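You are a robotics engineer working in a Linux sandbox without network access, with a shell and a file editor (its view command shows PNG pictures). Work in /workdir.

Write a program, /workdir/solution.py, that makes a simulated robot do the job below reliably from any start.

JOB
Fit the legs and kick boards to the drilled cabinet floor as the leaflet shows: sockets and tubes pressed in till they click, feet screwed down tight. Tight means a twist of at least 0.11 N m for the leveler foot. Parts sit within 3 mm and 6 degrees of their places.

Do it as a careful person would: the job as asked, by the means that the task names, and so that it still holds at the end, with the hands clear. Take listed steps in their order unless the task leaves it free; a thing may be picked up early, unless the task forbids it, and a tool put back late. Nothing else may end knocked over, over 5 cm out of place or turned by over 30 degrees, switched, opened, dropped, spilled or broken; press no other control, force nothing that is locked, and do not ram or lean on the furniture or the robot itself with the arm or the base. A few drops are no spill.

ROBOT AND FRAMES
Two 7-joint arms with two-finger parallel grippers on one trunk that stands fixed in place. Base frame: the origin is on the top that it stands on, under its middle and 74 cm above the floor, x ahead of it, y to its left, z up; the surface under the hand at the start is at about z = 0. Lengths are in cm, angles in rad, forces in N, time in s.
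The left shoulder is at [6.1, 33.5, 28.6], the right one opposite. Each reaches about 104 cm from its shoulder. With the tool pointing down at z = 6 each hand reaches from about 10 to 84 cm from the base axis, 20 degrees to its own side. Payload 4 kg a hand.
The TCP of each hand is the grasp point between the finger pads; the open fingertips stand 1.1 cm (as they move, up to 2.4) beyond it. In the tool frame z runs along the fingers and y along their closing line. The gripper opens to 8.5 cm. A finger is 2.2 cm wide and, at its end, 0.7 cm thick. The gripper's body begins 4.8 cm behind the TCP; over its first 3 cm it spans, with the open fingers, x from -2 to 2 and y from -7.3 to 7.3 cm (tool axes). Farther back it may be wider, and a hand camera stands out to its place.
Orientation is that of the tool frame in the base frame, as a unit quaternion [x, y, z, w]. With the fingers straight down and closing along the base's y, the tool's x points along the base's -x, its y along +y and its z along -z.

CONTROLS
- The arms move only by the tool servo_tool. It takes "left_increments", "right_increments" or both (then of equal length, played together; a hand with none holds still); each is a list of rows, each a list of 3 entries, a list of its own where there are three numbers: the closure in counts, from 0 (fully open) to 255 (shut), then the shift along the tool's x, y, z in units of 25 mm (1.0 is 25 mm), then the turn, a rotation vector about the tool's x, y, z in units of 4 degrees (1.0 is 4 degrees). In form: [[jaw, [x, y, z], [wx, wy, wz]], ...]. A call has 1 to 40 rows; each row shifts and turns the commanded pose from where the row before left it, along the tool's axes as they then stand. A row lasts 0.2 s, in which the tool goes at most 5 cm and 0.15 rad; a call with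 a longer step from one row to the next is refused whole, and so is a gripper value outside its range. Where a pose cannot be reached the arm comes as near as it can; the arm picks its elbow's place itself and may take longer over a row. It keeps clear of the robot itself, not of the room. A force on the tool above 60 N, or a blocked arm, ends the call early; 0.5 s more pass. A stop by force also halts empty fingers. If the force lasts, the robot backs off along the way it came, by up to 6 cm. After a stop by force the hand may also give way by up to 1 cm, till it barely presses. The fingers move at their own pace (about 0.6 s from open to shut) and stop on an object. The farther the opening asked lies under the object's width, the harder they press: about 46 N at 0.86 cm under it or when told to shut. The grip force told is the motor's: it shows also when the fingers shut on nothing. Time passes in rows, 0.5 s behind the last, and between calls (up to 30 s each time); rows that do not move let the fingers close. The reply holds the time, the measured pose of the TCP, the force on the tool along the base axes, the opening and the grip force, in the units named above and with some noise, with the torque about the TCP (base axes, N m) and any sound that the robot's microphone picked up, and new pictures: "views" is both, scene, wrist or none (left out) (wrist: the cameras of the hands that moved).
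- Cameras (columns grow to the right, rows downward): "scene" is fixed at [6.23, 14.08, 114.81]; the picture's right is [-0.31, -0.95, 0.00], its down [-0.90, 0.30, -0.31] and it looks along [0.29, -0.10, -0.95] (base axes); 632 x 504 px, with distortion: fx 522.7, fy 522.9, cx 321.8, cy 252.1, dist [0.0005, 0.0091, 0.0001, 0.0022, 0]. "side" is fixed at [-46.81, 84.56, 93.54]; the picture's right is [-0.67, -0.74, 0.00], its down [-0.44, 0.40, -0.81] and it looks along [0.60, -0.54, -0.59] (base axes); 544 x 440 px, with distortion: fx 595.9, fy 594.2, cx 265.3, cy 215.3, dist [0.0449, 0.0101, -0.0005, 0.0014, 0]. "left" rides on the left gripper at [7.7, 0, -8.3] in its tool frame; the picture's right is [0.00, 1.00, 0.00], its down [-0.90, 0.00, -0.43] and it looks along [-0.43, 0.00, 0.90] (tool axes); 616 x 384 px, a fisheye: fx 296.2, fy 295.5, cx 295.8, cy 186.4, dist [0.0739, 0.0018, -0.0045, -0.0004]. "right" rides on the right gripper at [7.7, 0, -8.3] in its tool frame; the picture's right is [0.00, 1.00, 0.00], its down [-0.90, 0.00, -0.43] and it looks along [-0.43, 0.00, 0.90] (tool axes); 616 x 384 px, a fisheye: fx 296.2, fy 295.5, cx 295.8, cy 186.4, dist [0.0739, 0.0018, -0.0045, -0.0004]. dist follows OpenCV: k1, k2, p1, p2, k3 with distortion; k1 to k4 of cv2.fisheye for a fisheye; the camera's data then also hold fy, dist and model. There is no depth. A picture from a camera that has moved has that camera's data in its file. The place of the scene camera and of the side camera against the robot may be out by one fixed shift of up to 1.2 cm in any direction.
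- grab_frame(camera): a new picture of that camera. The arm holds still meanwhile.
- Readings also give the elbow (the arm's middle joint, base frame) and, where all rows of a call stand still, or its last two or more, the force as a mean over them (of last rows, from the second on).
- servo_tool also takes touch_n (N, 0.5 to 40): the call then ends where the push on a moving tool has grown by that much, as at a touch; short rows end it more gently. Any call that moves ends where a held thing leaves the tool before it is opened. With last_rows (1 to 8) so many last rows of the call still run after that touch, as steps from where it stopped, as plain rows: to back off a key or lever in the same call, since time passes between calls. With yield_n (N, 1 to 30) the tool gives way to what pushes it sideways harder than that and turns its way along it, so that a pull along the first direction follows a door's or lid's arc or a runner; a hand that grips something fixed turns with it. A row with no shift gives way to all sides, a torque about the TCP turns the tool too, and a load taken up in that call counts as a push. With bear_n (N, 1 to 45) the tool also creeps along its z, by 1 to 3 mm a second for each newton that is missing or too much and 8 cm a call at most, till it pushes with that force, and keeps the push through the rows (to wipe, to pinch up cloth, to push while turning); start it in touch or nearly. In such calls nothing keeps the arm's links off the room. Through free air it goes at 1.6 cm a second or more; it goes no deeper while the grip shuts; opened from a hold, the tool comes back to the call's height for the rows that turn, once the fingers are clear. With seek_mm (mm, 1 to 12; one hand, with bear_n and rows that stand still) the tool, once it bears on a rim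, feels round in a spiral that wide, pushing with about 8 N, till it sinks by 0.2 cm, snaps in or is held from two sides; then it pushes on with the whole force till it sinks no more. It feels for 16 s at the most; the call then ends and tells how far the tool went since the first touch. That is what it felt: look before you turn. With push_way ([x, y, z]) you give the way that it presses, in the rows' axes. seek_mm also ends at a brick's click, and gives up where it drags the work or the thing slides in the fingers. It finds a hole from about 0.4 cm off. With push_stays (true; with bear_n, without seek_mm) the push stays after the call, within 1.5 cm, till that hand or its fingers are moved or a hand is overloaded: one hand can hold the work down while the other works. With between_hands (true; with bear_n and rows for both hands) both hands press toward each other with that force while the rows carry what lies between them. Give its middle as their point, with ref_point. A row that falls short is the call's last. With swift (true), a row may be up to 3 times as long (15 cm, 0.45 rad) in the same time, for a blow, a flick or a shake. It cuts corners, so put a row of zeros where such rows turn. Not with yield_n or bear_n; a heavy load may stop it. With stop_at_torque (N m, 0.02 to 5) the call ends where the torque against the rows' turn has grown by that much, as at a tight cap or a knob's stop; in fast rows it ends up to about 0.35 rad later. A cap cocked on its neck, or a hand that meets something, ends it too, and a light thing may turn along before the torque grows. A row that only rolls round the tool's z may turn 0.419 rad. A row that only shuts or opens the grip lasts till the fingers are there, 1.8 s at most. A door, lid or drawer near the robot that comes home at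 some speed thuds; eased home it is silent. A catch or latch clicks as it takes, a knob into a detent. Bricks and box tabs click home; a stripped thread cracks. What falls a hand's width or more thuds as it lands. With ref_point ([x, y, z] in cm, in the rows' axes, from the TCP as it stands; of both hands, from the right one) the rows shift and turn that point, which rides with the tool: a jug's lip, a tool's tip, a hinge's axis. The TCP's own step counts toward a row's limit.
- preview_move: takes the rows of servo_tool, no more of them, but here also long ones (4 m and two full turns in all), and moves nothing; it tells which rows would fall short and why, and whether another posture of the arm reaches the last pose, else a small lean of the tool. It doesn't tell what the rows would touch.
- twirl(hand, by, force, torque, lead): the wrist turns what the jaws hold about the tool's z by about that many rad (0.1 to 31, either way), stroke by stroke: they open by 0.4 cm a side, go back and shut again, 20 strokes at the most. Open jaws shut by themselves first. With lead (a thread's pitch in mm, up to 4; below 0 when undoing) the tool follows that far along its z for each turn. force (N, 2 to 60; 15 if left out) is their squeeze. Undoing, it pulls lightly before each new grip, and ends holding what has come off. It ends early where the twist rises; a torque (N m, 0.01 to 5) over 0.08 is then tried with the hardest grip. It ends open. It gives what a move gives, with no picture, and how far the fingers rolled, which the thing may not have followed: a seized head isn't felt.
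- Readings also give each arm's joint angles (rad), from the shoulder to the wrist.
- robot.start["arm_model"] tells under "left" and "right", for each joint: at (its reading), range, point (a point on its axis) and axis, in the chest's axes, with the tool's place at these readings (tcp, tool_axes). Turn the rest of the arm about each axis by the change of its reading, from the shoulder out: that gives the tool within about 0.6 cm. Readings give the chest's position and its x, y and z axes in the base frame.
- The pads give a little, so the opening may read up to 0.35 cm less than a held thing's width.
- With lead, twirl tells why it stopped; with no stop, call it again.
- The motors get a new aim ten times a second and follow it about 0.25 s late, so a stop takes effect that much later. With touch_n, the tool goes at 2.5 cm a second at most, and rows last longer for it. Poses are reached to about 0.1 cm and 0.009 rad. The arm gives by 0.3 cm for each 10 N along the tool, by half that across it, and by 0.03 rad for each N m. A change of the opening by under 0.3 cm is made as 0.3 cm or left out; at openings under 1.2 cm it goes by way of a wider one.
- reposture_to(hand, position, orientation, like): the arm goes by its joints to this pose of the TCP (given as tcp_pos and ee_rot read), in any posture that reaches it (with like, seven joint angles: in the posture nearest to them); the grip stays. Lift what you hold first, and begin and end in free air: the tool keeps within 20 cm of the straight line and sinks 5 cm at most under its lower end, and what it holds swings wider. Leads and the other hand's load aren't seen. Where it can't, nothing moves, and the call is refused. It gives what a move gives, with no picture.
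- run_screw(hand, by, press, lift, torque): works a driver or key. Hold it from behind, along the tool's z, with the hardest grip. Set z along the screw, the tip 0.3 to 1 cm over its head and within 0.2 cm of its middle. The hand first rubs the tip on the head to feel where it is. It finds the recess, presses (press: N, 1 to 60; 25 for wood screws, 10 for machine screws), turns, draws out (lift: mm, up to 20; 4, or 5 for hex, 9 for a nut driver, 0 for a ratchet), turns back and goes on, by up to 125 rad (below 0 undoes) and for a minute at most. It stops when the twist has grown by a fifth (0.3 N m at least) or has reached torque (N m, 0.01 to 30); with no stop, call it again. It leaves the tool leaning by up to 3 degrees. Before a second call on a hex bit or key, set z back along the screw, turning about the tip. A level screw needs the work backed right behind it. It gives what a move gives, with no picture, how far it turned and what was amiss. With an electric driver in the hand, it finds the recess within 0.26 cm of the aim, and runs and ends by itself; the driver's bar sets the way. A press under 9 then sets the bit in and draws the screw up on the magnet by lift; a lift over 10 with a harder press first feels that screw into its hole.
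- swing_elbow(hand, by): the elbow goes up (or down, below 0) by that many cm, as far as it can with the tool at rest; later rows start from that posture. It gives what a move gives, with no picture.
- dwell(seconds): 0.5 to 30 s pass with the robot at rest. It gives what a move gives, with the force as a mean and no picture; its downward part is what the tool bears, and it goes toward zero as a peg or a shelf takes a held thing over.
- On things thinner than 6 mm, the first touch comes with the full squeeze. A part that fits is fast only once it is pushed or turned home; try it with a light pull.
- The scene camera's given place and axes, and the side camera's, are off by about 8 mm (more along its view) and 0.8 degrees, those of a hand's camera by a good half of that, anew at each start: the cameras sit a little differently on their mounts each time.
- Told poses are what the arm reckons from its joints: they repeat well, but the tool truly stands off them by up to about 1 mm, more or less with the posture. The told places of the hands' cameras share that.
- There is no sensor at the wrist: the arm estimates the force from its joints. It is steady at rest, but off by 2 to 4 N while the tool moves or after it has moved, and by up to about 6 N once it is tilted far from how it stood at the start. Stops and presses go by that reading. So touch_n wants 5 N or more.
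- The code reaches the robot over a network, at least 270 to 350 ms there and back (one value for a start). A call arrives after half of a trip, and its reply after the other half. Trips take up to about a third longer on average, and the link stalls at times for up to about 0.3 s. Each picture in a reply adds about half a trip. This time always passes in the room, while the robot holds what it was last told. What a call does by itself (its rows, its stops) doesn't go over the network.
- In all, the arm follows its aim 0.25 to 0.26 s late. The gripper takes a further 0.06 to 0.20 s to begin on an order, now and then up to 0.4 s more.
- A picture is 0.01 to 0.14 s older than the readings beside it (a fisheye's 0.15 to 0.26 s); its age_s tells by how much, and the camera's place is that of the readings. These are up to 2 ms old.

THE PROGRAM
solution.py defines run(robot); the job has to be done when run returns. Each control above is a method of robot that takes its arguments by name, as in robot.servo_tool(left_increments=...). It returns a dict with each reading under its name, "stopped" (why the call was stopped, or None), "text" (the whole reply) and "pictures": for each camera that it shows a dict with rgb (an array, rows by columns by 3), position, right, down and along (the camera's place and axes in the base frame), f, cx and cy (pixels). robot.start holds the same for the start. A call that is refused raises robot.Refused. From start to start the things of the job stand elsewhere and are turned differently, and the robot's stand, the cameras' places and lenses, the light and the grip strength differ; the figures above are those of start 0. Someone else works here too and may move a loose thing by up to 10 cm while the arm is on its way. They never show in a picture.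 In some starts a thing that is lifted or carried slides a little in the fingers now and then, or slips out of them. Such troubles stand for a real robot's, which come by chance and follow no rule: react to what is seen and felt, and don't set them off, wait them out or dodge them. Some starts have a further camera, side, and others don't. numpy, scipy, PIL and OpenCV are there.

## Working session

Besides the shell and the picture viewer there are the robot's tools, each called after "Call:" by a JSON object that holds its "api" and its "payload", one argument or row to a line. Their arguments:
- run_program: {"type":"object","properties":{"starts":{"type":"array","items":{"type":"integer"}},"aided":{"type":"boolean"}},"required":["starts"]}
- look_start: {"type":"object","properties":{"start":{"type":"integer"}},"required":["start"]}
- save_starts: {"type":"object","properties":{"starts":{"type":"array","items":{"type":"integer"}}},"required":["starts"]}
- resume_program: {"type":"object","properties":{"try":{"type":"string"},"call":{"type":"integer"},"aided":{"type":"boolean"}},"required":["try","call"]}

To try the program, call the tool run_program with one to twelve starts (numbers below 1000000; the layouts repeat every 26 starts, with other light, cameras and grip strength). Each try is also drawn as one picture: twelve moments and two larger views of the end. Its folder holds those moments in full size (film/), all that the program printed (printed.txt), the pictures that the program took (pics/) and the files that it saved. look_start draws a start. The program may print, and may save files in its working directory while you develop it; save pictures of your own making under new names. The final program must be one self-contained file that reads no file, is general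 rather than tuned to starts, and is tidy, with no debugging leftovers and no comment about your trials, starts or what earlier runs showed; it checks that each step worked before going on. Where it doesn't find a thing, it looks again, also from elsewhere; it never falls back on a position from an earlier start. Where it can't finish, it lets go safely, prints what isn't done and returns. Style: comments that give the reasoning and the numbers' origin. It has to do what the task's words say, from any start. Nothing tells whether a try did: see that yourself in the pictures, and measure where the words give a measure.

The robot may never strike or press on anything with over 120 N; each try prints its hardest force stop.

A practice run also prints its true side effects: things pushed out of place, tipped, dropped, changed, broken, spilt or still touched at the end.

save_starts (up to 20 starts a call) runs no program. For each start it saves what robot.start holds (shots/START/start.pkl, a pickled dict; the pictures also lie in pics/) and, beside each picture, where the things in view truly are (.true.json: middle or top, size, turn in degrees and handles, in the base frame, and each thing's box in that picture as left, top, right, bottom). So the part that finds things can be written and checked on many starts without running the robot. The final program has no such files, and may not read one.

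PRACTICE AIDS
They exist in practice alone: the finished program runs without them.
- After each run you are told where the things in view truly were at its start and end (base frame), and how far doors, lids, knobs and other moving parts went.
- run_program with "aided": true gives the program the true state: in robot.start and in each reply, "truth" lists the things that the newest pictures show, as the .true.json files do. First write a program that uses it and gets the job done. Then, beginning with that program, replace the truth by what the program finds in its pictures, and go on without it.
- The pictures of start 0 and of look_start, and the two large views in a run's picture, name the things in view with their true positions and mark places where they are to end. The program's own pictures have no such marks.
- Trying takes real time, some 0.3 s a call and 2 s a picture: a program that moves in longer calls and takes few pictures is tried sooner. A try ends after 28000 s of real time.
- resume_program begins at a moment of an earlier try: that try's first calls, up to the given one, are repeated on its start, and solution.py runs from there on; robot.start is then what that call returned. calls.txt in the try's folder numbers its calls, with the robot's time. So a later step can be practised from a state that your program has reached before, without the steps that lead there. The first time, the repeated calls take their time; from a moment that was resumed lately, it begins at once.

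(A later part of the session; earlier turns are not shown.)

```bash
cd /workdir; grep -n "def sample" -A14 src/p3*.py; grep -n "def shade" -A16 src/p*.py; cat dev/ed.py; cat res.sh; cat dev.py; cat devlib.py
```

```text
68:    def sample(self, image, pixels, outside=0.0):
69-        """The image's values at pixels (n x m x 2)."""
70-        return cv2.remap(image, pixels.astype(np.float32), None, cv2.INTER_LINEAR,
71-                         borderValue=(outside,) * 4)
72-
73-    def tint(self, kind):
74-        """How well each pixel has the kind's colour, from 0 to 1."""
75-        if kind not in self.tints:
76-            ranges = zip((self.warm, self.green, self.light), TINTS[kind], (0.15, 0.04, 0.3))
77-            self.tints[kind] = np.prod([np.clip(0.5 + np.minimum(image - low, high - image) / soft, 0, 1)
78-                                        for image, (low, high), soft in ranges], 0)
79-        return self.tints[kind]
80-
81-    def covered(self, solids):
82-        """A mask of the pixels that the solids would fill."""
src/p3_vision.py:403:def shade(points, views, solids, image, unseen=0.0):
src/p3_vision.py-404-    """The mean of image(view) at the points, in all views that show them."""
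src/p3_vision.py-405-    values = np.concatenate([view.sample(image(view), view.pixels(points)[None])[0][view.shows(points, solids)]
src/p3_vision.py-406-                             for view in views])
src/p3_vision.py-407-    return values.mean() if len(values) else unseen
src/p3_vision.py-408-
src/p3_vision.py-409-
src/p3_vision.py-410-def colouring(thing, views, solids):
src/p3_vision.py-411-    """How well the thing has its kind's colour, from 0 to 1."""
src/p3_vision.py-412-    body = thing.body()
src/p3_vision.py-413-    points = carry(body.pose, list(itertools.product((-0.55, 0, 0.55), repeat=3)) * body.half)
src/p3_vision.py-414-    if thing.kind == "connector" and abs(thing.tilt() % 90 - 45) > 30:      # its sides mirror the table
src/p3_vision.py-415-        points[:, 2] = body.corners()[:, 2].max()
src/p3_vision.py-416-
src/p3_vision.py-417-    def tint(view):                  # from close by edges tell enough, and the hand's shadow upsets the colours
src/p3_vision.py-418-        near = length(place(view.pose) - thing.middle()) < 25 and thing.kind not in BOARDS
src/p3_vision.py-419-        return 0.5 + 0.5 * view.tint("grey") if near else view.tint(thing.kind)
def sub(f,a,b,n=1):
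    f='/workdir/src/'+f if '/' not in f else f
    import glob
    f=glob.glob(f+'*')[0]
    s=open(f).read(); assert s.count(a)>=1,(f,a); open(f,'w').write(s.replace(a,b) if n==0 else s.replace(a,b,n))
def span(f,a,b,new):
    import glob
    f=glob.glob('/workdir/src/'+f+'*')[0]
    s=open(f).read(); i=s.index(a); j=s.index(b,i) if b else len(s); open(f,'w').write(s[:i]+new+s[j:])
#!/bin/sh
# res.sh folder n : make solution.py resume from a checkpoint
cat > /workdir/solution.py <<EOF
import sys; sys.path.insert(0,'/workdir')
import dev, core
def run(robot): dev.main(robot$( [ -n "$1" ] && echo ", resume=('$1', $2)"))
EOF
# development harness: logs every call, keeps checkpoints and picture states
import sys; sys.path.insert(0,'/workdir')
import core, pickle, traceback, re, time
from core import *
np.set_printoptions(precision=2,suppress=True,linewidth=200)
KIND={'drilled cabinet floor':'floor','long kick board':'long board','short kick board':'short board','corner connector':'connector','leveler socket':'socket','leveler tube':'tube','leveler foot':'foot'}
LOG=open('log.txt','w'); S=dict(n=0,t=0,truth=[],job=None,looks=[],depth=0)
def log(*a): print('  '*S['depth']+' '.join(str(x) for x in a),file=LOG,flush=True)
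def rv(p): return Rotation.from_matrix(p[:3,:3]).as_rotvec()/DEG
class Proxy:
    def __init__(s,r): s.r=r; s.start=r.start; s.Refused=r.Refused
    def __getattr__(s,name):
        def f(**k):
            try: r=getattr(s.r,name)(**k)
            except s.Refused as e: log('REFUSED',name,e); raise
            S['n']+=1; S['t']=r.get('t',S['t']); S['last']=(name,k,r)
            if re.search('slip|slid|left the|drop|thud',r.get('text','')): log('TEXT',name,[l[:200] for l in r['text'].split('\n') if re.search('slip|slid|left the|drop|thud',l)])
            if name=='twirl': log('TWIRL',r.get('fingers rolled'),k['torque'],[l for l in r['text'].split('\n') if re.match('fingers|strokes|stopped|heard',l)],[(t['centre'],t['yaw'],t['tilt']) for t in r.get('truth',[]) if t['name']=='leveler foot' and t['centre'][2]>9])
            if 'truth' in r and r['truth']: S['truth']=r['truth']
            return r
        return f
def vs(t):
    c=t.middle()
    if t.kind in BOARDS: c=place(t.pose@shift([0,2.35,4.5]))
    if t.kind=='connector': c=place(t.pose@shift([.4,.4,4.5]))
    T=[u for u in S['truth'] if KIND.get(u['name'])==t.kind]
    s='%s %s tilt %.1f sc %.2f'%(t.kind,c,math.acos(np.clip(t.pose[2,2],-1,1))/DEG,t.score)
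    if T:
        u=min(T,key=lambda u:length(c-u['centre'])); s+=' ERR %s ttilt %s'%(c-u['centre'],u.get('tilt'))
        if t.kind not in ROUND: s+=' dyaw %.1f'%((heading(t.pose)/DEG-u['yaw']+180)%360-180)
    return s
def wrap(cls,name,before=None,after=None,quiet=False):
    if not hasattr(cls,name): return
    f=getattr(cls,name)
    def g(self,*a,**k):
        x=before(self,*a,**k) if before else None
        if not quiet: log('>',name,*[getattr(v,'side',getattr(v,'kind',v if isinstance(v,(str,int,float)) else '')) for v in a]); S['depth']+=1
        try:
            r=f(self,*a,**k)
            if after: after(self,r,x,*a,**k)
            return r
        except Setback as e:
            if not getattr(e,'seen',0): log('!! SETBACK',e); e.seen=1
            raise
        finally:
            if not quiet: S['depth']-=1
    setattr(cls,name,g)
def called(arm,r,x,control,aim,**k):
    rows=k.get(arm.side+'_increments',[]); d=inv(arm.tool)@aim
    o={a:b for a,b in k.items() if a not in(arm.side+'_increments','hand','position','orientation','like','push_way')}
    extra=[l for l in S['last'][2]['text'].split('\n') if re.search('heard|slip|reach|felt|went|sank|stopp|twist|left the',l) and 'increments' not in l]
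    log('#%d %.0fs %s %s%s %s'%(S['n'],S['t'],arm.side[0].upper(),control[:5],len(rows) or '',o or ''),'at',place(arm.tool),'off',place(aim)-place(arm.tool),'F',np.array(S['last'][2][arm.side+'_contact_force']).round(1),'w',arm.width,'q',arm.q.round(1) if control[0]=='r' or control=='twirl' else '',(arm.stopped or '').replace('the force on the tool changed by as much as was asked','TOUCH')[:90],' | '.join(extra)[:300])
wrap(Arm,'call',after=called,quiet=True)
def looked(job,v,x,arm):
    log('#%d look %d'%(S['n'],len(S['looks'])),arm.side)
    cv2.imwrite('look%03d.png'%len(S['looks']),v.rgb[...,::-1].astype(np.uint8))
    S['looks'].append(dict(n=S['n'],side=arm.side,picture={k:w for k,w in S['last'][2]['pictures'][arm.side].items() if k!='rgb'},truth=S['truth'],state=state(job)))
    pickle.dump(S['looks'][-1],open('look%03d.pkl'%(len(S['looks'])-1),'wb'))
def state(job):
    r=job.robot; job.robot=None
    for a in job.arms: a.robot=None
    b=pickle.dumps(job); job.robot=r
    for a in job.arms: a.robot=r
    return b
def restore(b,robot=None):
    job=pickle.loads(b); job.robot=robot
    for a in job.arms: a.robot=robot
    import devlib; return devlib.patch(job)
wrap(Job,'look',after=looked,quiet=True)
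def checkpoint(job,*a):
    open('state%04d.pkl'%S['n'],'wb').write(state(job)); log('== checkpoint',S['n'],*a,'t',S['t'],'cpu %.0f'%time.process_time())
wrap(Job,'step',before=checkpoint)
wrap(Job,'survey',after=lambda j,r,x:[log(vs(t)) for t in j.things()])
wrap(Job,'choose',after=lambda j,p,x,*a:log('plan',p.arm.side,'cost %.1f grip %.1f'%(p.cost,p.grip.cost),p.part.middle(),'->',p.goal.middle(),'seat' if p.goal.seat is not None else 'STAGE' if p.put else 'SHOVE','tilt %.0f'%p.goal.tilt(),'z',p.pick.tool[:3,2],(p.put or p.pick).tool[:3,2],'open',p.pick.opening,(p.put or p.pick).opening))
wrap(Job,'make_way',after=lambda j,p,x,*a:log('way',p and (p.arm.side,p.part.kind,p.part.middle(),p.goal.middle())))
wrap(Job,'refit_part',after=lambda j,r,x,p,*a:log('part',vs(p),'moved',p.middle()-x),before=lambda j,p,*a:p.middle(),quiet=True)
wrap(Job,'refit_load',after=lambda j,r,x,a,*b:log('load',vs(a.load),'change',place(a.hold@inv(x)),rv(a.hold@inv(x)).round(1)),before=lambda j,a,*b:a.hold,quiet=True)
wrap(Job,'follow_floor',after=lambda j,r,x,*b:log('floor',r,vs(j.floor),'change',place(j.floor.pose)-place(x),rv(j.floor.pose@inv(x))),before=lambda j,*b:j.floor.pose,quiet=True)
wrap(Job,'read_ends',after=lambda j,r,x,t,v:abs(t.bore-x)>1e-6 and log('ends %.2f -> %.2f'%(x,t.bore),t.middle(),t.pose[:3,2]),before=lambda j,t,v:t.bore,quiet=True)
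wrap(Job,'review',after=lambda j,r,x,*a:[log(vs(t)) for t in j.things() if t.seat is None and t.kind in SEATS])
wrap(Job,'target',after=lambda j,r,x,k,seat,v:log('target',place(inv(j.floor.pose)@r),*[vs(b) for b in j.fitted() if b.kind in BOARDS]) if k=='connector' else 0,quiet=True)
wrap(Job,'over_seat',after=lambda j,r,x,p,*a:log('over',r if r is None else '%.2f'%r,'askew %.1f'%(j.askew(p)/DEG),vs(p)),quiet=True)
for n in ('put_away','press','inspect','carry_on','come_for','pick_up','shove','close_up','check_ends','insert','set_down','screw','recover','finish'): wrap(Job,n)
wrap(Job,'study',after=lambda j,r,x,p:log('studied',len(r),'kept' if p in j.parts else 'REJECTED',vs(p),'first: '+x),before=lambda j,p:vs(p))
def let_fall(job,arm):
    log('DROP',arm.load.kind,'from',arm.load.middle())
    arm.opening=min(arm.width+2.5,8.5); load,arm.load=arm.load,None
    arm.rows([np.eye(4)]*3); arm.load=load; arm.fingers(0)
def drops(kinds,then=True):
    def go(job):
        job.survey(); dice=np.random.default_rng(int(abs(job.arms[0].robot.start['left_tcp_pos'][0])*100))
        for kind in kinds:
            checkpoint(job,'drop',kind)
            try:
                P=job.planner(); parts=job.loose(kind); plans=[p for p in (P.best(u,u,[u],False) for u in parts) if p]
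                if not plans: log('NO PICK',kind); continue
                plan=plans[dice.integers(len(plans))]; tool=job.come_for(plan)
                if tool is None: continue
                job.pick_up(plan,tool); arm=plan.arm
                if dice.random()<.6:
                    way=(place(job.floor.pose)+dice.uniform(-15,15,3)-place(arm.tool))*[1,1,0]*dice.uniform(.3,1)
                    q=arm.postures(np.array([shift(way+2*Z)@arm.tool]),job.obstacles(arm))
                    if np.isfinite(q[1][0]) and arm.hand_gaps(np.array([shift(way+2*Z)@arm.tool]),arm.hand_balls(),job.obstacles(arm))[0]>2 and gaps((arm.load.points()+way+2*Z)[None],0,job.obstacles(arm))[0]>2: job.go(arm,q[0][0])
                let_fall(job,arm)
            except Setback as e:
                try: job.recover()
                except Setback as e: pass
        if then: 
            try: job.assemble()
            except Setback as e: print('gave up',e)
        job.finish()
    return go
def hazard(chance,then=Job.run):
    """whole job with deliberate drops: in the lift, or on the way"""
    def go(job):
        dice=np.random.default_rng(int(abs(job.arms[0].robot.start['left_tcp_pos'][0])*100)); H=dict(mode=None,done=set())
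        pick,rise,repose=Job.pick_up,Arm.rise,Arm.repose
        def pick_up(self,plan,tool):
            key=plan.part.kind,self.missing(plan.part.kind); c=chance.get(plan.part.kind,0) if isinstance(chance,dict) else chance
            H['mode']=None if key in H['done'] or dice.random()>c else 'lift' if dice.random()<.55 else 'way'
            H['done'].add(key); return pick(self,plan,tool)
        def rise_(self,by,*a,**k):
            if H['mode']=='lift' and self.load: H['mode']=None; rise(self,4.5); let_fall(job,self)
            return rise(self,by,*a,**k)
        def repose_(self,q):
            if H['mode']=='way' and self.load and dice.random()<.7:
                H['mode']=None; repose(self,self.q+(q-self.q)*dice.uniform(.2,1)); let_fall(job,self)
            return repose(self,q)
        Job.pick_up,Arm.rise,Arm.repose=pick_up,rise_,repose_
        then(job)
    return go
def main(robot,resume=None,then=None):
    p=Proxy(robot)
    try:
        if resume:
            folder,n=resume; S['n']=n
            job=restore(open('/workdir/runs/%s/state%04d.pkl'%(folder,n),'rb').read(),p)
            (then or Job.assemble)(job)
        else:
            job=Job(p); (then or Job.run)(job)
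    except Exception:
        log(traceback.format_exc()); print(traceback.format_exc()[-600:])
    print('t',S['t'],'calls',S['n'],'cpu %.0f'%time.process_time())
# development only: fake robot start + logging wrapper
import pickle, numpy as np
class FakeRobot:
    class Refused(Exception): pass
    def __init__(s,i): s.start=pickle.load(open(f'/workdir/shots/{i}/start.pkl','rb'))
import glob, math
import core
from core import *
KIND={'drilled cabinet floor':'floor','long kick board':'long board','short kick board':'short board','corner connector':'connector','leveler socket':'socket','leveler tube':'tube','leveler foot':'foot'}
def true_thing(t):
    k=KIND[t['name']]; c=np.array(t['centre']); yaw=t['yaw']*DEG
    if k=='floor': p=flat(c[0],c[1],yaw)
    elif k in BOARDS: p=flat(c[0],c[1],yaw,c[2]-4.5)@shift([0,-2.35,0])
    elif k=='connector': p=flat(c[0],c[1],yaw,c[2]-4.5)@shift([-.4,-.4,0])
    elif k=='tube' and t['tilt']>60: p=flat(c[0],c[1],yaw,c[2])@turn(Y,math.pi/2)@shift([0,0,-4.55])
    else: p=shift(c-[0,0,height(k)/2])
    th=Thing(k,p); th.true=t; return th
class Stub:
    class Refused(Exception): pass
def surveys(): return sorted(glob.glob('/workdir/runs/*/survey.pkl'),key=lambda f:int(f.split('start')[1].split('/')[0]))
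def load_survey(f):
    if isinstance(f,int): f=glob.glob(f'/workdir/runs/*_start{f}/survey.pkl')[0]
    D=pickle.load(open(f,'rb')); r=Stub(); r.start=D['start']
    arms={s:Arm(r,s) for s in ('left','right')}; views=[]
    for d in D['data']:
        for s,a in arms.items(): a.q,a.tool,a.width=d['q'][s],d['tool'][s],d['width'][s]
        v=View(d['picture'],arms[d['side']],arms.values()); v.tag=d['tag']; views.append(v)
    tr=[]
    for t in D['truth']:
        if t['name'] in KIND and not any(u.true['name']==t['name'] and length(np.subtract(u.true['centre'],t['centre']))<1 for u in tr): tr.append(true_thing(t))
    return arms,views,tr
def grid(ims,cols,out='/workdir/v/a.png',sc=1):
    ims=[cv2.resize(np.clip(i,0,255).astype(np.uint8),None,fx=sc,fy=sc,interpolation=cv2.INTER_AREA if sc<1 else cv2.INTER_CUBIC) for i in ims]
    ims=[np.dstack([i]*3) if i.ndim==2 else i for i in ims]
    H=max(i.shape[0] for i in ims);W=max(i.shape[1] for i in ims)
    ims=[cv2.copyMakeBorder(i,0,H-i.shape[0],0,W-i.shape[1],0) for i in ims]
    while len(ims)%cols: ims.append(ims[0]*0)
    cv2.imwrite(out,np.vstack([np.hstack(ims[i:i+cols]) for i in range(0,len(ims),cols)])[...,::-1])
def draw(view,things,solids=(),zoom=None,size=60,sc=4,reach=2):
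    """picture (crop round zoom point) with model edges in green and found edges in red"""
    im=view.rgb
    if zoom is not None:
        c=view.pixels(np.asarray(zoom,float)); x0,y0=int(c[0])-size,int(c[1])-size
        im=cv2.warpAffine(im,np.float32([[sc,0,-(x0-.5)*sc-.5],[0,sc,-(y0-.5)*sc-.5]]),(2*size*sc,2*size*sc),flags=cv2.INTER_CUBIC)
    else: x0=y0=0; im=cv2.resize(im,None,fx=sc,fy=sc,interpolation=cv2.INTER_CUBIC)
    im=np.ascontiguousarray(255*(np.clip(im,0,255)/255)**0.7).astype(np.uint8)
    for t in things:
        f=edges(t,view,list(solids),reach)
        for p,m,s in zip(view.pixels(f.points),f.miss,f.strength):
            u=(p-[x0,y0]+.5)*sc-.5
            cv2.circle(im,(int(round(u[0])),int(round(u[1]))),1,(0,255,0) if s>.3 and abs(m)<.8 else (255,255,0) if s>.3 else (255,0,0),-1)
    return im
def calibrated(f):
    arms,views,tr=load_survey(f)
    T=[t for t in tr if t.kind=='floor'][0]; fl=Thing('floor',T.pose)
    for r in (14,5): fit(fl,views,[],[2,2,0,0,0,.1],reach=r,mounts=list(arms.values()))
    return arms,views,tr,fl
np.set_printoptions(precision=2,suppress=True,linewidth=170)
def load_look(run,i):
    """-> job (state just before the fit), view, truth"""
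    import os
    d=glob.glob(f'/workdir/runs/{run}*')[0] if not os.path.isdir(f'/workdir/runs/{run}') else f'/workdir/runs/{run}'
    L=pickle.load(open(f'{d}/look{i:03d}.pkl','rb')); job=pickle.loads(L['state'])
    patch(job)
    pic=dict(L['picture'],rgb=cv2.imread(f'{d}/look{i:03d}.png')[...,::-1])
    arm=[a for a in job.arms if a.side==L['side']][0]
    return job,View(pic,arm,job.arms),L['truth']
def nearest(job,xy,kind=None): return min([p for p in job.parts if kind in (None,p.kind)],key=lambda p:length(p.middle()[:2]-xy))

def patch(job):
    for a in job.arms: a.trail=getattr(a,'trail',[]); a.failures=getattr(a,'failures',[])
    if hasattr(job,'furniture'):
        F={t.kind:t for t in job.furniture}; job.racks,job.leaflet=F.get('racks'),F.get('leaflet'); del job.furniture
        job.misses=[]
        if job.racks: job.blocks=[s.moved(job.racks.pose) for s in FIXTURES]
    for p in job.things():
        for k,v in vars(Thing('tube',None)).items():
            if not hasattr(p,k): setattr(p,k,v if k!='home' else p.seat is not None)
    for p in job.parts:
        if p.seat is not None: p.seat=min(SEATS[p.kind],key=lambda s:length(place(s)-place(p.seat)))
    return job
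def offline(f):
    """a Job on a saved survey: -> job, views, truth"""
    arms,views,tr=load_survey(f)
    job=Job(arms['left'].robot); job.arms=[arms['left'],arms['right']]
    for a in job.arms: a.q=a.parked.copy(); a.tool=a.aim=a.chain.forward(a.q)[0]; a.width=8.5
    return job,views,tr
```

```bash
cd /workdir; cat src/p7_job.py
```

```text
# ======================================================================== the job

# The leaflet's fifth step has both the short board and the connector. The board goes first: its clips
# then have only the tubes to find, and the connector slides down over the two boards' ends.
ORDER = ("socket", "tube", "long board", "short board", "connector", "foot")
CLICKING = ("socket", "tube")
# A twist of 0.1 N m leaves a foot 12 degrees short of the end of its thread and 0.18 brings it there,
# well over the 0.11 that count as tight; more only turns the loose floor on the table.
SNUG, TIGHT = 0.1, 0.18


class Job(Bench):
    """The leaflet's steps."""

    steps = 0                        # how many have gone into fitting the present part
    attempt = None                   # the arm and the tool pose that the present step last made for

    def run(self):
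        try:
            self.survey()
            self.assemble()
            if not self.inspect():
                self.assemble()
        except Setback as trouble:
            print(f"Giving up: {trouble}.")
        self.finish()

    def missing(self, kind):
        return len(SEATS[kind]) - sum(part.home for part in self.fitted(kind))

    def assemble(self):
        """Fit one kind after another, looking again after each setback, till a part takes too many steps."""
        counts, troubled = collections.Counter(), False
        while kind := next(filter(self.missing, ORDER), None):
            self.steps = counts[kind, self.missing(kind)] = counts[kind, self.missing(kind)] + 1
            if self.steps > 16:
                raise Setback(f"a {kind} cannot be fitted")
            try:
                self.attempt = None
                if troubled:
                    self.recover()
                troubled = False
                self.step(kind)
            except Setback as trouble:
                print(f"Setback: {trouble}.")
                troubled = True
                if self.attempt and not self.focus.lost:     # a slip or a part that is gone is no stand's fault
                    arm, tool = self.attempt
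                    arm.failures.append(tool)

    def step(self, kind):
        """Do the next thing toward fitting a kind."""
        for arm in self.arms:
            if arm.load:
                return self.carry_on(arm, kind)
        for part in self.fitted(kind):
            if not part.home:
                return self.secure(part)
        for tube in self.loose("tube"):
            if kind == "tube":
                self.check_ends(tube)
        plan = kind == "long board" and self.make_way() or self.choose(kind)
        tool = self.come_for(plan)
        if tool is None:
            return None
        if plan.put is None:
            return self.shove(plan, tool)
        self.pick_up(plan, tool)
        if plan.goal.seat is None:
            return self.set_down(plan.arm, plan.goal, plan.put)
        return self.insert(plan.arm, plan.goal.seat, plan.put)

    def inspect(self):
        """Look at the finished work; true if all that can be seen of it shows in its place."""
        views = self.look_over(place(self.floor.pose) + 6 * Z, 36)
        if not self.follow_floor(views):
            raise Setback("the finished work is not to be seen")
        for part in self.fitted():
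            if part.kind not in CLICKING:
                over = self.over_seat(part, views)
                part.home = over is not None and over < 0.3 and self.askew(part) < 4 * DEG
        return all(part.home for part in self.parts)

    def finish(self):
        """Put down what is still held, take the hands clear, and tell what is not done."""
        for arm in self.arms:
            for action in (self.back_off, self.put_away, self.unload, self.park):
                try:
                    action(arm)
                except Setback as trouble:
                    print(f"In clearing up: {trouble}.")
        left = [f"{self.missing(kind)} x {kind}" for kind in ORDER if self.missing(kind)]
        print(f"Not fitted: {', '.join(left)}." if left else "All parts are fitted.")

    # ---------------------------------------------------------------- planning

    def spots(self, part, shun=None):
        """Places to set a part down: the floor's middle, and then bare table in good reach, well off what it shuns."""
        cells = CELLS[::6, ::6].reshape(-1, 2)
        points = np.c_[cells, np.ones(len(cells))]
        solids = solids_of(self.things(part)) + self.blocks + POST + COLUMNS["left"] + COLUMNS["right"]
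        room = np.min([solid.distance(points) for solid in solids], 0)
        # With the fingers down, a hand reaches from 28 to 70 cm from its shoulder's axis.
        out = np.array([length(cells - arm.chain.points[0, :2]) for arm in self.arms])
        reach = np.minimum(np.minimum(out - 30, 66 - out), 5).clip(-10)
        worth = np.minimum(room, 10) + reach.max(0) + 0.3 * reach.min(0) - length(points - part.middle()) / 20
        worth[(self.inland(cells) < 8) | (room < 5) | (cells[:, 0] < 8)] = -np.inf
        if shun:
            worth[shun.body().distance(points) < (8 if shun is self.floor else 20)] = -np.inf
        spots = [] if shun else [place(self.floor.pose @ shift([0, 0, FLOOR_TOP]))]
        while len(spots) < 7 and np.isfinite(worth.max()):
            spots.append(points[worth.argmax()] * [1, 1, 0])
            worth[length(points - spots[-1]) < 12] = -np.inf
        return spots

    def planner(self, gone=(), come=()):
        """A planner for the bench as it is, or as it will be when some things have gone and others come."""
        return Planner(self.arms, lambda arm, part: self.obstacles(arm, part, *gone, parked=True) + solids_of(come))

    def choose(self, kind):
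        """A plan that fits a part of a kind; else one that sets it down handier, shoves it or clears round it."""
        planner, parts, seats = self.planner(), self.loose(kind), self.seats(kind)
        if not parts:
            raise Setback(f"a {kind} is not to be seen")
        plan = planner.direct(parts, seats)
        for part in parts:           # after a few steps in vain, the direct way has to be the cheaper one too
            if not plan or self.steps > 3:
                plan = cheapest([plan, planner.staged(part, seats, self.spots(part))])
        for part in parts:
            plan = plan or planner.shoved(part, self.inland)
        for part in parts:
            plan = plan or self.clear_round(part)
        if not plan:                 # it may not be there, or not as it seems
            for part in parts:
                self.miss(part)
            raise Setback(f"no hand gets at a {kind}")
        return planner.smoothed(plan) if plan.put else plan

    def clear_round(self, part):
        """A plan that sets a part's neighbour aside: one that alone bars the way to it, else the nearest."""
        def distance(other):
            return part.body().distance(other.points()).min()

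        def bars(other):
            planner = self.planner([other])
            return planner.best(part, part, [part], False) or planner.shoved(part, self.inland)

        loose = [other for kind in ORDER for other in self.loose(kind) if other is not part]
        near = sorted((other for other in loose if distance(other) < 15), key=distance)
        plans = (self.planner().staged(other, self.seats(other.kind), self.spots(other, part))
                 for other in itertools.chain(filter(bars, near), near))
        return next(filter(None, plans), None)

    def make_way(self):
        """A plan that sets aside a part which no hand would get at once the boards stand, if there is one."""
        now = self.planner()
        later = self.planner([board for kind in BOARDS for board in self.loose(kind)],
                             [seat for kind in BOARDS for seat in self.seats(kind)])
        for part in self.loose("connector") + self.loose("foot"):
            seats = self.seats(part.kind)
            if not later.direct([part], seats) and not later.staged(part, seats, self.spots(part)):
                plan = now.staged(part, seats, self.spots(part, self.floor), later)
                if plan:
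                    return now.smoothed(plan)
        return None

    # ---------------------------------------------------------------- handling loose parts

    def go_over(self, arm, stand, by):
        """Travel to that far over a stand."""
        self.attempt, q = (arm, stand.tool), stand.q
        for share in (0.25, 0.5, 0.75, 1):
            q = arm.chain.follow(q, shift(share * by * away(stand.tool)) @ stand.tool, 4)
        self.go(arm, q)

    def descend(self, arm, tool):
        """Bring the hand down to a pose, feeling for anything in its way."""
        arm.exactly(shift(3.5 * away(tool)) @ tool)
        arm.line(tool, 0.5, touch_n=TOUCH + 2)
        if apart(arm.tool, tool)[0] > 0.3:
            raise Setback(f"the hand has met something on its way to a {self.focus.kind}")

    def let_go(self, arm, opening):
        arm.load, self.focus.checked = None, False
        arm.fingers(opening)
        arm.line(shift(LIFT * away(arm.tool)) @ arm.aim, 2.0)

    def come_for(self, plan):
        """Bring the hand over a loose part and look at it from close by.

        Gives the planned tool pose for the part as it now shows, or None if that calls for a new plan.
        """
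        arm, part, before = plan.arm, plan.part, plan.part.pose
        self.focus = part
        arm.fingers(plan.pick.opening or LOOK_OPENING)
        self.go_over(arm, plan.pick, LIFT)
        self.expect(part, [self.look(arm)])
        # A round part's spin about its own axis means nothing.
        tool = (swung(before, part.pose, part.kind) if part.kind in ROUND else part.pose @ inv(before)) @ plan.pick.tool
        distance, angle = apart(tool, plan.pick.tool)
        return tool if distance < 1.0 and angle < 10 * DEG else None

    def pick_up(self, plan, tool):
        arm, part = plan.arm, plan.part
        self.descend(arm, tool)
        arm.fingers(0)
        if arm.width < 0.6:
            self.miss(part)
        # Good grips read within 0.1 cm, but the face that the connector lies on is hard to tell.
        if abs(arm.width - plan.grip.width) > (0.7 if part.kind == "connector" and not plan.grip.fits else 0.22):
            raise Setback(f"the fingers have not got a {part.kind} as they should")
        # Closing, the fingers bring the part to their middle and square with their pads.
        arm.load, arm.hold = part, centred(inv(arm.tool) @ part.pose, inv(tool) @ part.pose)
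        part.offered = 0
        arm.rise(LIFT)

    def shove(self, plan, tool):
        """Slide a part with shut fingertips, which come down about 0.9 cm behind it, or else on top of it."""
        arm, part = plan.arm, plan.part
        way = (plan.goal.middle() - part.middle()) * [1, 1, 0]
        arm.fingers(0)
        self.descend(arm, tool)
        if arm.tips() < part.points()[:, 2].max():
            arm.line(shift(way + 0.9 * unit(way)) @ tool, 0.5, touch_n=TOUCH + 4)
            arm.line(shift(-0.9 * unit(way)) @ arm.aim)
        else:                        # the pads grip better than the table, as long as they keep pressing
            arm.line(shift(-1.5 * Z) @ tool, 0.15, touch_n=TOUCH)
            arm.bear(TOUCH + 2, 4)
            arm.bear(TOUCH + 2, math.ceil(length(way) / 0.7), way)
        part.pose = shift((place(arm.tool) - place(tool)) * [1, 1, 0]) @ part.pose
        self.let_go(arm, 0)
        self.review(part.middle())

    def refit_load(self, arm, view):
        """See how the load sits in the fingers: as it was taken, unless it has clearly slid. False if in doubt.

        Left free, the fit trades depth and pitch against each other by 0.2 cm and 3 degrees, so the freer
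        fits have handicaps. A load that is rightly known scores 0.4 or more.
        """
        part, cover, found = arm.load, self.cover(arm.load), []
        for slide, pitch, reach, handicap in ((0.05, 0.012, 8, 0), (0.5, 0.012, 12, 0.1), (1.0, 0.012, 25, 0.1),
                                              (0.5, 0.1, 12, 0.2)):
            guess = Thing(part.kind, part.pose)
            guess.score = fit(guess, [view], cover, [0.1 + slide, 0.08, slide, 0.01, pitch, 0.01], arm.tool, reach)
            if length(guess.middle() - part.middle()) < 0.9:
                found.append((guess.score - handicap, guess))
        best = max(found, key=lambda find: find[0], default=(0, Thing(part.kind, part.pose)))[1]
        part.score, part.pose, arm.hold = best.score, best.pose, inv(arm.tool) @ best.pose
        return part.score > 0.37

    def tool_for(self, arm, goal):
        """The tool pose that has the load at a goal."""
        if arm.load.kind in ROUND:
            return swung(arm.load.pose, goal, arm.load.kind) @ arm.tool
        return goal @ inv(arm.hold)

    def probe(self, arm, tool, start, end):
        """Feel downward from `start` over a tool pose to `end` over it; gives how far over it the tool stops."""
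        arm.exactly(shift(start * Z) @ tool)
        arm.line(shift(end * Z) @ tool, 0.15, touch_n=TOUCH)
        return arm.tool[2, 3] - tool[2, 3]

    def set_down(self, arm, goal, stand):
        """Lower the load till it touches and let go; if that is not where it should, it has to be found anew."""
        part = self.focus = arm.load
        self.go_over(arm, stand, 4)
        known = self.refit_load(arm, self.look(arm))
        tool = self.tool_for(arm, goal.pose)
        if arm.line(shift(Z) @ tool, 0.5, touch_n=TOUCH + 4):
            arm.line(shift(-1.5 * Z) @ tool, 0.15, touch_n=TOUCH)
        part.lost = not known or abs(arm.tool[2, 3] - tool[2, 3]) > 0.5
        self.let_go(arm, stand.opening if known else FULL_OPENING)
        if part.lost:
            raise Setback(f"a {part.kind} has been set down by feel")

    # ---------------------------------------------------------------- fitting

    def target(self, kind, seat, view):
        """Where a part is to go, by a picture of the place: the connector where the boards truly meet."""
        pose = self.floor.pose @ seat
        if kind == "connector":
            boards = [board for board in self.fitted() if board.kind in BOARDS]
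            for board in boards:
                fit(board, [view], self.cover(board), [0.1, 0.1, 0.02, 0.003, 0, 0.01], reach=4)
            normals = np.array([board.pose[:2, 1] for board in boards])
            pose[:2, 3] = np.linalg.solve(normals, (normals * [place(board.pose)[:2] for board in boards]).sum(1))
            for board in boards:     # a channel has 0.1 cm of play each way, of which a board's end may take some
                along = carry(inv(board.pose), [place(pose)])[0, 0]
                gap = abs(along) - SHAPES[board.kind][0].half[0] - 0.9
                pose[:3, 3] += board.pose[:3, 0] * np.sign(along) * max(0.1 - gap, 0) / 2
        return pose

    def enter(self, arm, seat):
        """Bring the load into the mouth of its seat; gives the tool pose that has it home.

        Where it lands on the rim, it is lifted, looked at again and tried a little to one side after
        another: dragged over the rim, a long part would turn between the fingers.
        """
        kind, entry = arm.load.kind, ENTRY[arm.load.kind]
        depth = 0.4 if kind in ROUND else 1.5        # a board that has only one clip on a tube gives by 1 cm
        sides, limit = ring(6)[[0, 2, 4, 1, 3, 5]], entry - depth
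        for i, aside in enumerate((0 * Z, 0 * Z, *(0.13 * sides), *(0.27 * sides))):
            view = self.check_floor(arm)
            if not self.refit_load(arm, view) and self.steps < 6:     # in the end a try is better than none
                arm.load.offered = 2
                raise Setback(f"a {kind} does not show in the fingers as it was taken")
            tool = shift(aside) @ self.tool_for(arm, self.target(kind, seat, view))
            if kind == "foot" and i == 0:
                # Its stem sinks only 0.3 cm, so the rim's height is felt first, off to the side of a
                # finger, where the touch cannot tilt the foot.
                limit = self.probe(arm, tool @ shift(1.2 * Y), entry + 0.5, entry - 0.5) - 0.15
                arm.rise(0.7)
            over = self.probe(arm, tool, entry + 0.5, entry - depth - 0.6)
            if over < limit:
                return tool
            arm.rise(entry + 0.7 - over)
        raise Setback(f"a {kind} does not go in")

    def insert(self, arm, seat, stand):
        """Bring the load to its seat, and home as far as that goes with the grip that it is held in."""
        part = self.focus = arm.load
        proud, clicks = PROUD.get(part.kind, 0), arm.clicks
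        part.offered += 1
        self.go_over(arm, stand, ENTRY[part.kind] - proud + 2)
        tool = self.enter(arm, seat)
        if not arm.stopped:
            arm.line(shift((proud - 0.4 * (part.kind != "connector")) * Z) @ tool, 0.4, touch_n=TOUCH + 2)
        if part.kind in CLICKING:
            part.home = self.click_in(arm, clicks)
        elif arm.tool[2, 3] - tool[2, 3] > proud + 0.3:
            arm.bear(12, 8)
        part.seat, part.pose = seat, shift(proud * (part.kind == "foot") * Z) @ self.floor.pose @ seat
        part.bore = 0.0
        self.let_go(arm, stand.opening)
        view = self.check_floor(arm)
        if not part.home:
            part.home = self.confirm(part, view) < 0.15 and part.kind in BOARDS

    def click_in(self, arm, clicks):
        """Push down harder and harder, up to the 45 N that a push fit may take; true once a click is heard."""
        for force in (35, 45):
            if arm.clicks == clicks:
                arm.bear(force, 5)
        return arm.clicks > clicks

    def confirm(self, part, view):
        """How far a part that has been put in its place stands over its seat."""
        over = self.over_seat(part, [view])
        if over is None:
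            part.lost = True
            raise Setback(f"a {part.kind} has not stayed in its place")
        if part.kind == "tube":
            self.read_ends(part, view)
            if part.tilt() > 90:
                part.seat = None
                raise Setback("a tube stands in its socket upside down")
        return over

    def askew(self, part):
        """By what angle a fitted part is turned out of its seat."""
        return 0 if part.kind in ROUND else abs(heading(inv(self.floor.pose @ part.seat) @ part.pose))

    def reach_for(self, part, ways, plays):
        """Bring the handier hand over a fitted part, for one of the grips; gives the arm and its tool pose there."""
        self.focus = part
        stands = [(found.cost + way.cost, found, arm) for way in ways for arm in self.arms
                  if (found := stand(arm, way, part, self.obstacles(arm, part, parked=True), plays))]
        if not stands:
            raise Setback(f"no hand gets at a {part.kind}")
        _, found, arm = min(stands, key=lambda option: option[0])
        arm.fingers(max(found.opening, LOOK_OPENING))
        self.go_over(arm, found, LIFT)
        before = part.middle()
        self.confirm(part, self.check_floor(arm))
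        if arm.opening != found.opening:
            arm.fingers(found.opening)
        return arm, shift(part.middle() - before) @ found.tool

    def secure(self, part):
        """Bring a part that is in its place home for good."""
        if part.kind == "foot":
            self.screw(part)
        elif part.kind == "connector":
            self.close_up(part)
        else:
            self.press(part)
        part.home = True

    def press(self, part):
        """Push a part down with the fingertips, which also feel how high it stands."""
        top, opening = height(part.kind), 2.4 * (part.kind == "socket")      # one tip on each side of its bore
        ways = [grip([0, 0, top + 1], opening, AROUND[::2], pitch, 0, abs(pitch) / 20) for pitch in (0, -25, 25)]
        arm, tool = self.reach_for(part, ways, (0,))
        clicks = arm.clicks
        self.probe(arm, tool, 1.0, -4.0)
        if part.kind not in CLICKING:
            arm.bear(20, 8)
        elif not self.click_in(arm, clicks):         # the force reading may flatter: 1.5 cm of give are 50 N
            down = inv(arm.aim) @ shift(-0.15 * Z) @ arm.aim
            with contextlib.suppress(Setback):
                arm.rows([down] * 10 + [inv(down)] * 10)
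        part.home = arm.clicks > clicks and part.kind in CLICKING
        seat = self.floor.pose @ part.seat
        over = arm.tips() - seat[2, 3] - top
        arm.rise(LIFT)
        if over > 0.25 and not part.home:
            if self.steps > 4:       # it is jammed, and is to be put in anew
                part.seat = None
            raise Setback(f"a {part.kind} does not go down")
        part.pose = seat
        if part.kind == "tube" and not part.home:    # either end goes right down, but only the closed one clicks
            part.pose, part.seat, part.bore = seat @ END_OVER["tube"], None, 2.0
            raise Setback("a tube does not click: it stands in its socket upside down")

    def close_up(self, connector):
        """Slide both boards home in the connector's channels, which squares it.

        Each mm between a board's end and the core lets the connector turn by 2.5 degrees more.
        """
        if connector.pose[2, 3] - (self.floor.pose @ connector.seat)[2, 3] > 0.15:
            self.press(connector)
        for board in self.fitted(BOARDS[0]) + self.fitted(BOARDS[1]):
            arm, tool = self.reach_for(board, [way for way in grips(board.kind) if way.cost < 2], PUT_PLAYS)
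            opening = arm.opening
            self.descend(arm, tool)
            arm.fingers(0)
            arm.line(shift(0.45 * unit(place(connector.pose) - place(board.pose))) @ arm.aim, 0.1, touch_n=TOUCH + 6)
            self.let_go(arm, opening)

    def screw(self, foot):
        """Screw down a foot that lies on its tube, with the tool on its axis and the fingertips over the boards."""
        arm, tool = self.reach_for(foot, [grip([0, 0, 2.7], 4.8, AROUND, 0, 0.65, 0)], PUT_PLAYS)
        self.descend(arm, tool)
        # Run down gently, since the end of the thread comes at speed, and only then pull tight. A call
        # lasts a minute at most; the thread's three turns are 19 rad.
        left, snug = 23.0, False
        while left > 0.5 and not snug:
            snug = arm.twirl(left, SNUG)
            left -= max(abs(arm.rolled), 0.5)
        tight = snug and arm.twirl(0.6, TIGHT)
        arm.rise(LIFT)
        foot.pose = self.floor.pose @ foot.seat
        over = self.confirm(foot, self.check_floor(arm))
        if over > PROUD["foot"] - 0.2:       # its thread has not taken: it lies cocked and is to be put in anew
            foot.seat = None
        if over > 0.25 or not tight:
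            raise Setback("a foot is not screwed down")

    # ---------------------------------------------------------------- after a setback

    def back_off(self, arm):
        """Free a hand of what it pinches without carrying it, and take it up."""
        with contextlib.suppress(Setback):
            if not arm.load and arm.opening == 0 and arm.width > 0.6:
                arm.fingers(min(arm.width + 1, FULL_OPENING))
            if arm.tool[2, 3] < 30:
                arm.line(shift(LIFT * (Z if arm.load else away(arm.tool))) @ arm.tool, 2.0)

    def recover(self):
        """Get the hands clear, then see how things stand; a load is not swung about for that without need."""
        for arm in self.arms:
            self.back_off(arm)
        self.parts = [part for part in self.parts if not part.lost]
        if self.floor.lost or not any(arm.load for arm in self.arms):
            self.review(self.focus.middle() + self.arms[0].dice.uniform(-3, 3, 3))

    def carry_on(self, arm, kind):
        """Bring a part that is still in the fingers to a seat once more, if it is due, or else put it away."""
        part, way, planner = arm.load, held(arm), self.planner()
        found = [(put.cost, put, goal.seat) for goal in self.seats(kind)
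                 if part.kind == kind and part.offered < 2 and (put := planner.stand(arm, way, goal, part, PUT_PLAYS))]
        if not found:
            return self.put_away(arm)
        _, put, seat = min(found, key=lambda option: option[0])
        return self.insert(arm, seat, put)

    def put_away(self, arm):
        """Set the load, if any, down anywhere that the hand can as it holds it."""
        if not arm.load:
            return None
        part, way, planner, hand = arm.load, held(arm), self.planner(), arm.hand_balls()
        # For choice it is to lie still; else it is let go as it hangs, just over the table.
        lowest = min((carry(arm.tool, hand[:, :3])[:, 2] - hand[:, 3]).min() - 0.5, part.lowest())
        rests = [layings(part.kind, tilt) for tilt in RESTS[part.kind]]
        rests.append(spun(shift(-part.middle() * [1, 1, 0] - lowest * Z) @ part.pose, part.kind, 8))
        for poses, spot in itertools.product(rests, self.spots(part, self.floor)):
            for goal in (Thing(part.kind, shift(spot) @ pose) for pose in poses):
                if planner.fits(goal, part) and (put := planner.stand(arm, way, goal, part, PUT_PLAYS)):
                    return self.set_down(arm, goal, put)
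        return self.unload(arm)

    def unload(self, arm):
        """As a last resort, lower the load, if any, straight down till it touches, and let go."""
        if part := arm.load:
            arm.line(shift(-(part.lowest() + 1) * Z) @ arm.tool, 0.5, touch_n=TOUCH)
            self.focus, part.lost = part, True
            self.let_go(arm, min(arm.width + 2, FULL_OPENING))
            raise Setback(f"a {part.kind} has been let down where it was")


def swung(before, after, kind):
    """The least motion that brings a round part's axis and middle from one pose to another."""
    axis = np.cross(before[:3, 2], after[:3, 2])
    swing = turn(unit(axis), math.atan2(length(axis), before[:3, 2] @ after[:3, 2]))
    return shift(Thing(kind, after).middle()) @ swing @ shift(-Thing(kind, before).middle())


def centred(measured, planned):
    """A part's pose in the tool frame: along the pads as measured, across them as planned."""
    change = measured @ inv(planned)
    pitch = Rotation.from_matrix(change[:3, :3]).as_rotvec()[1]
    return shift(place(change) * [1, 0, 1]) @ turn(Y, pitch) @ planned


def run(robot):
    Job(robot).run()
```

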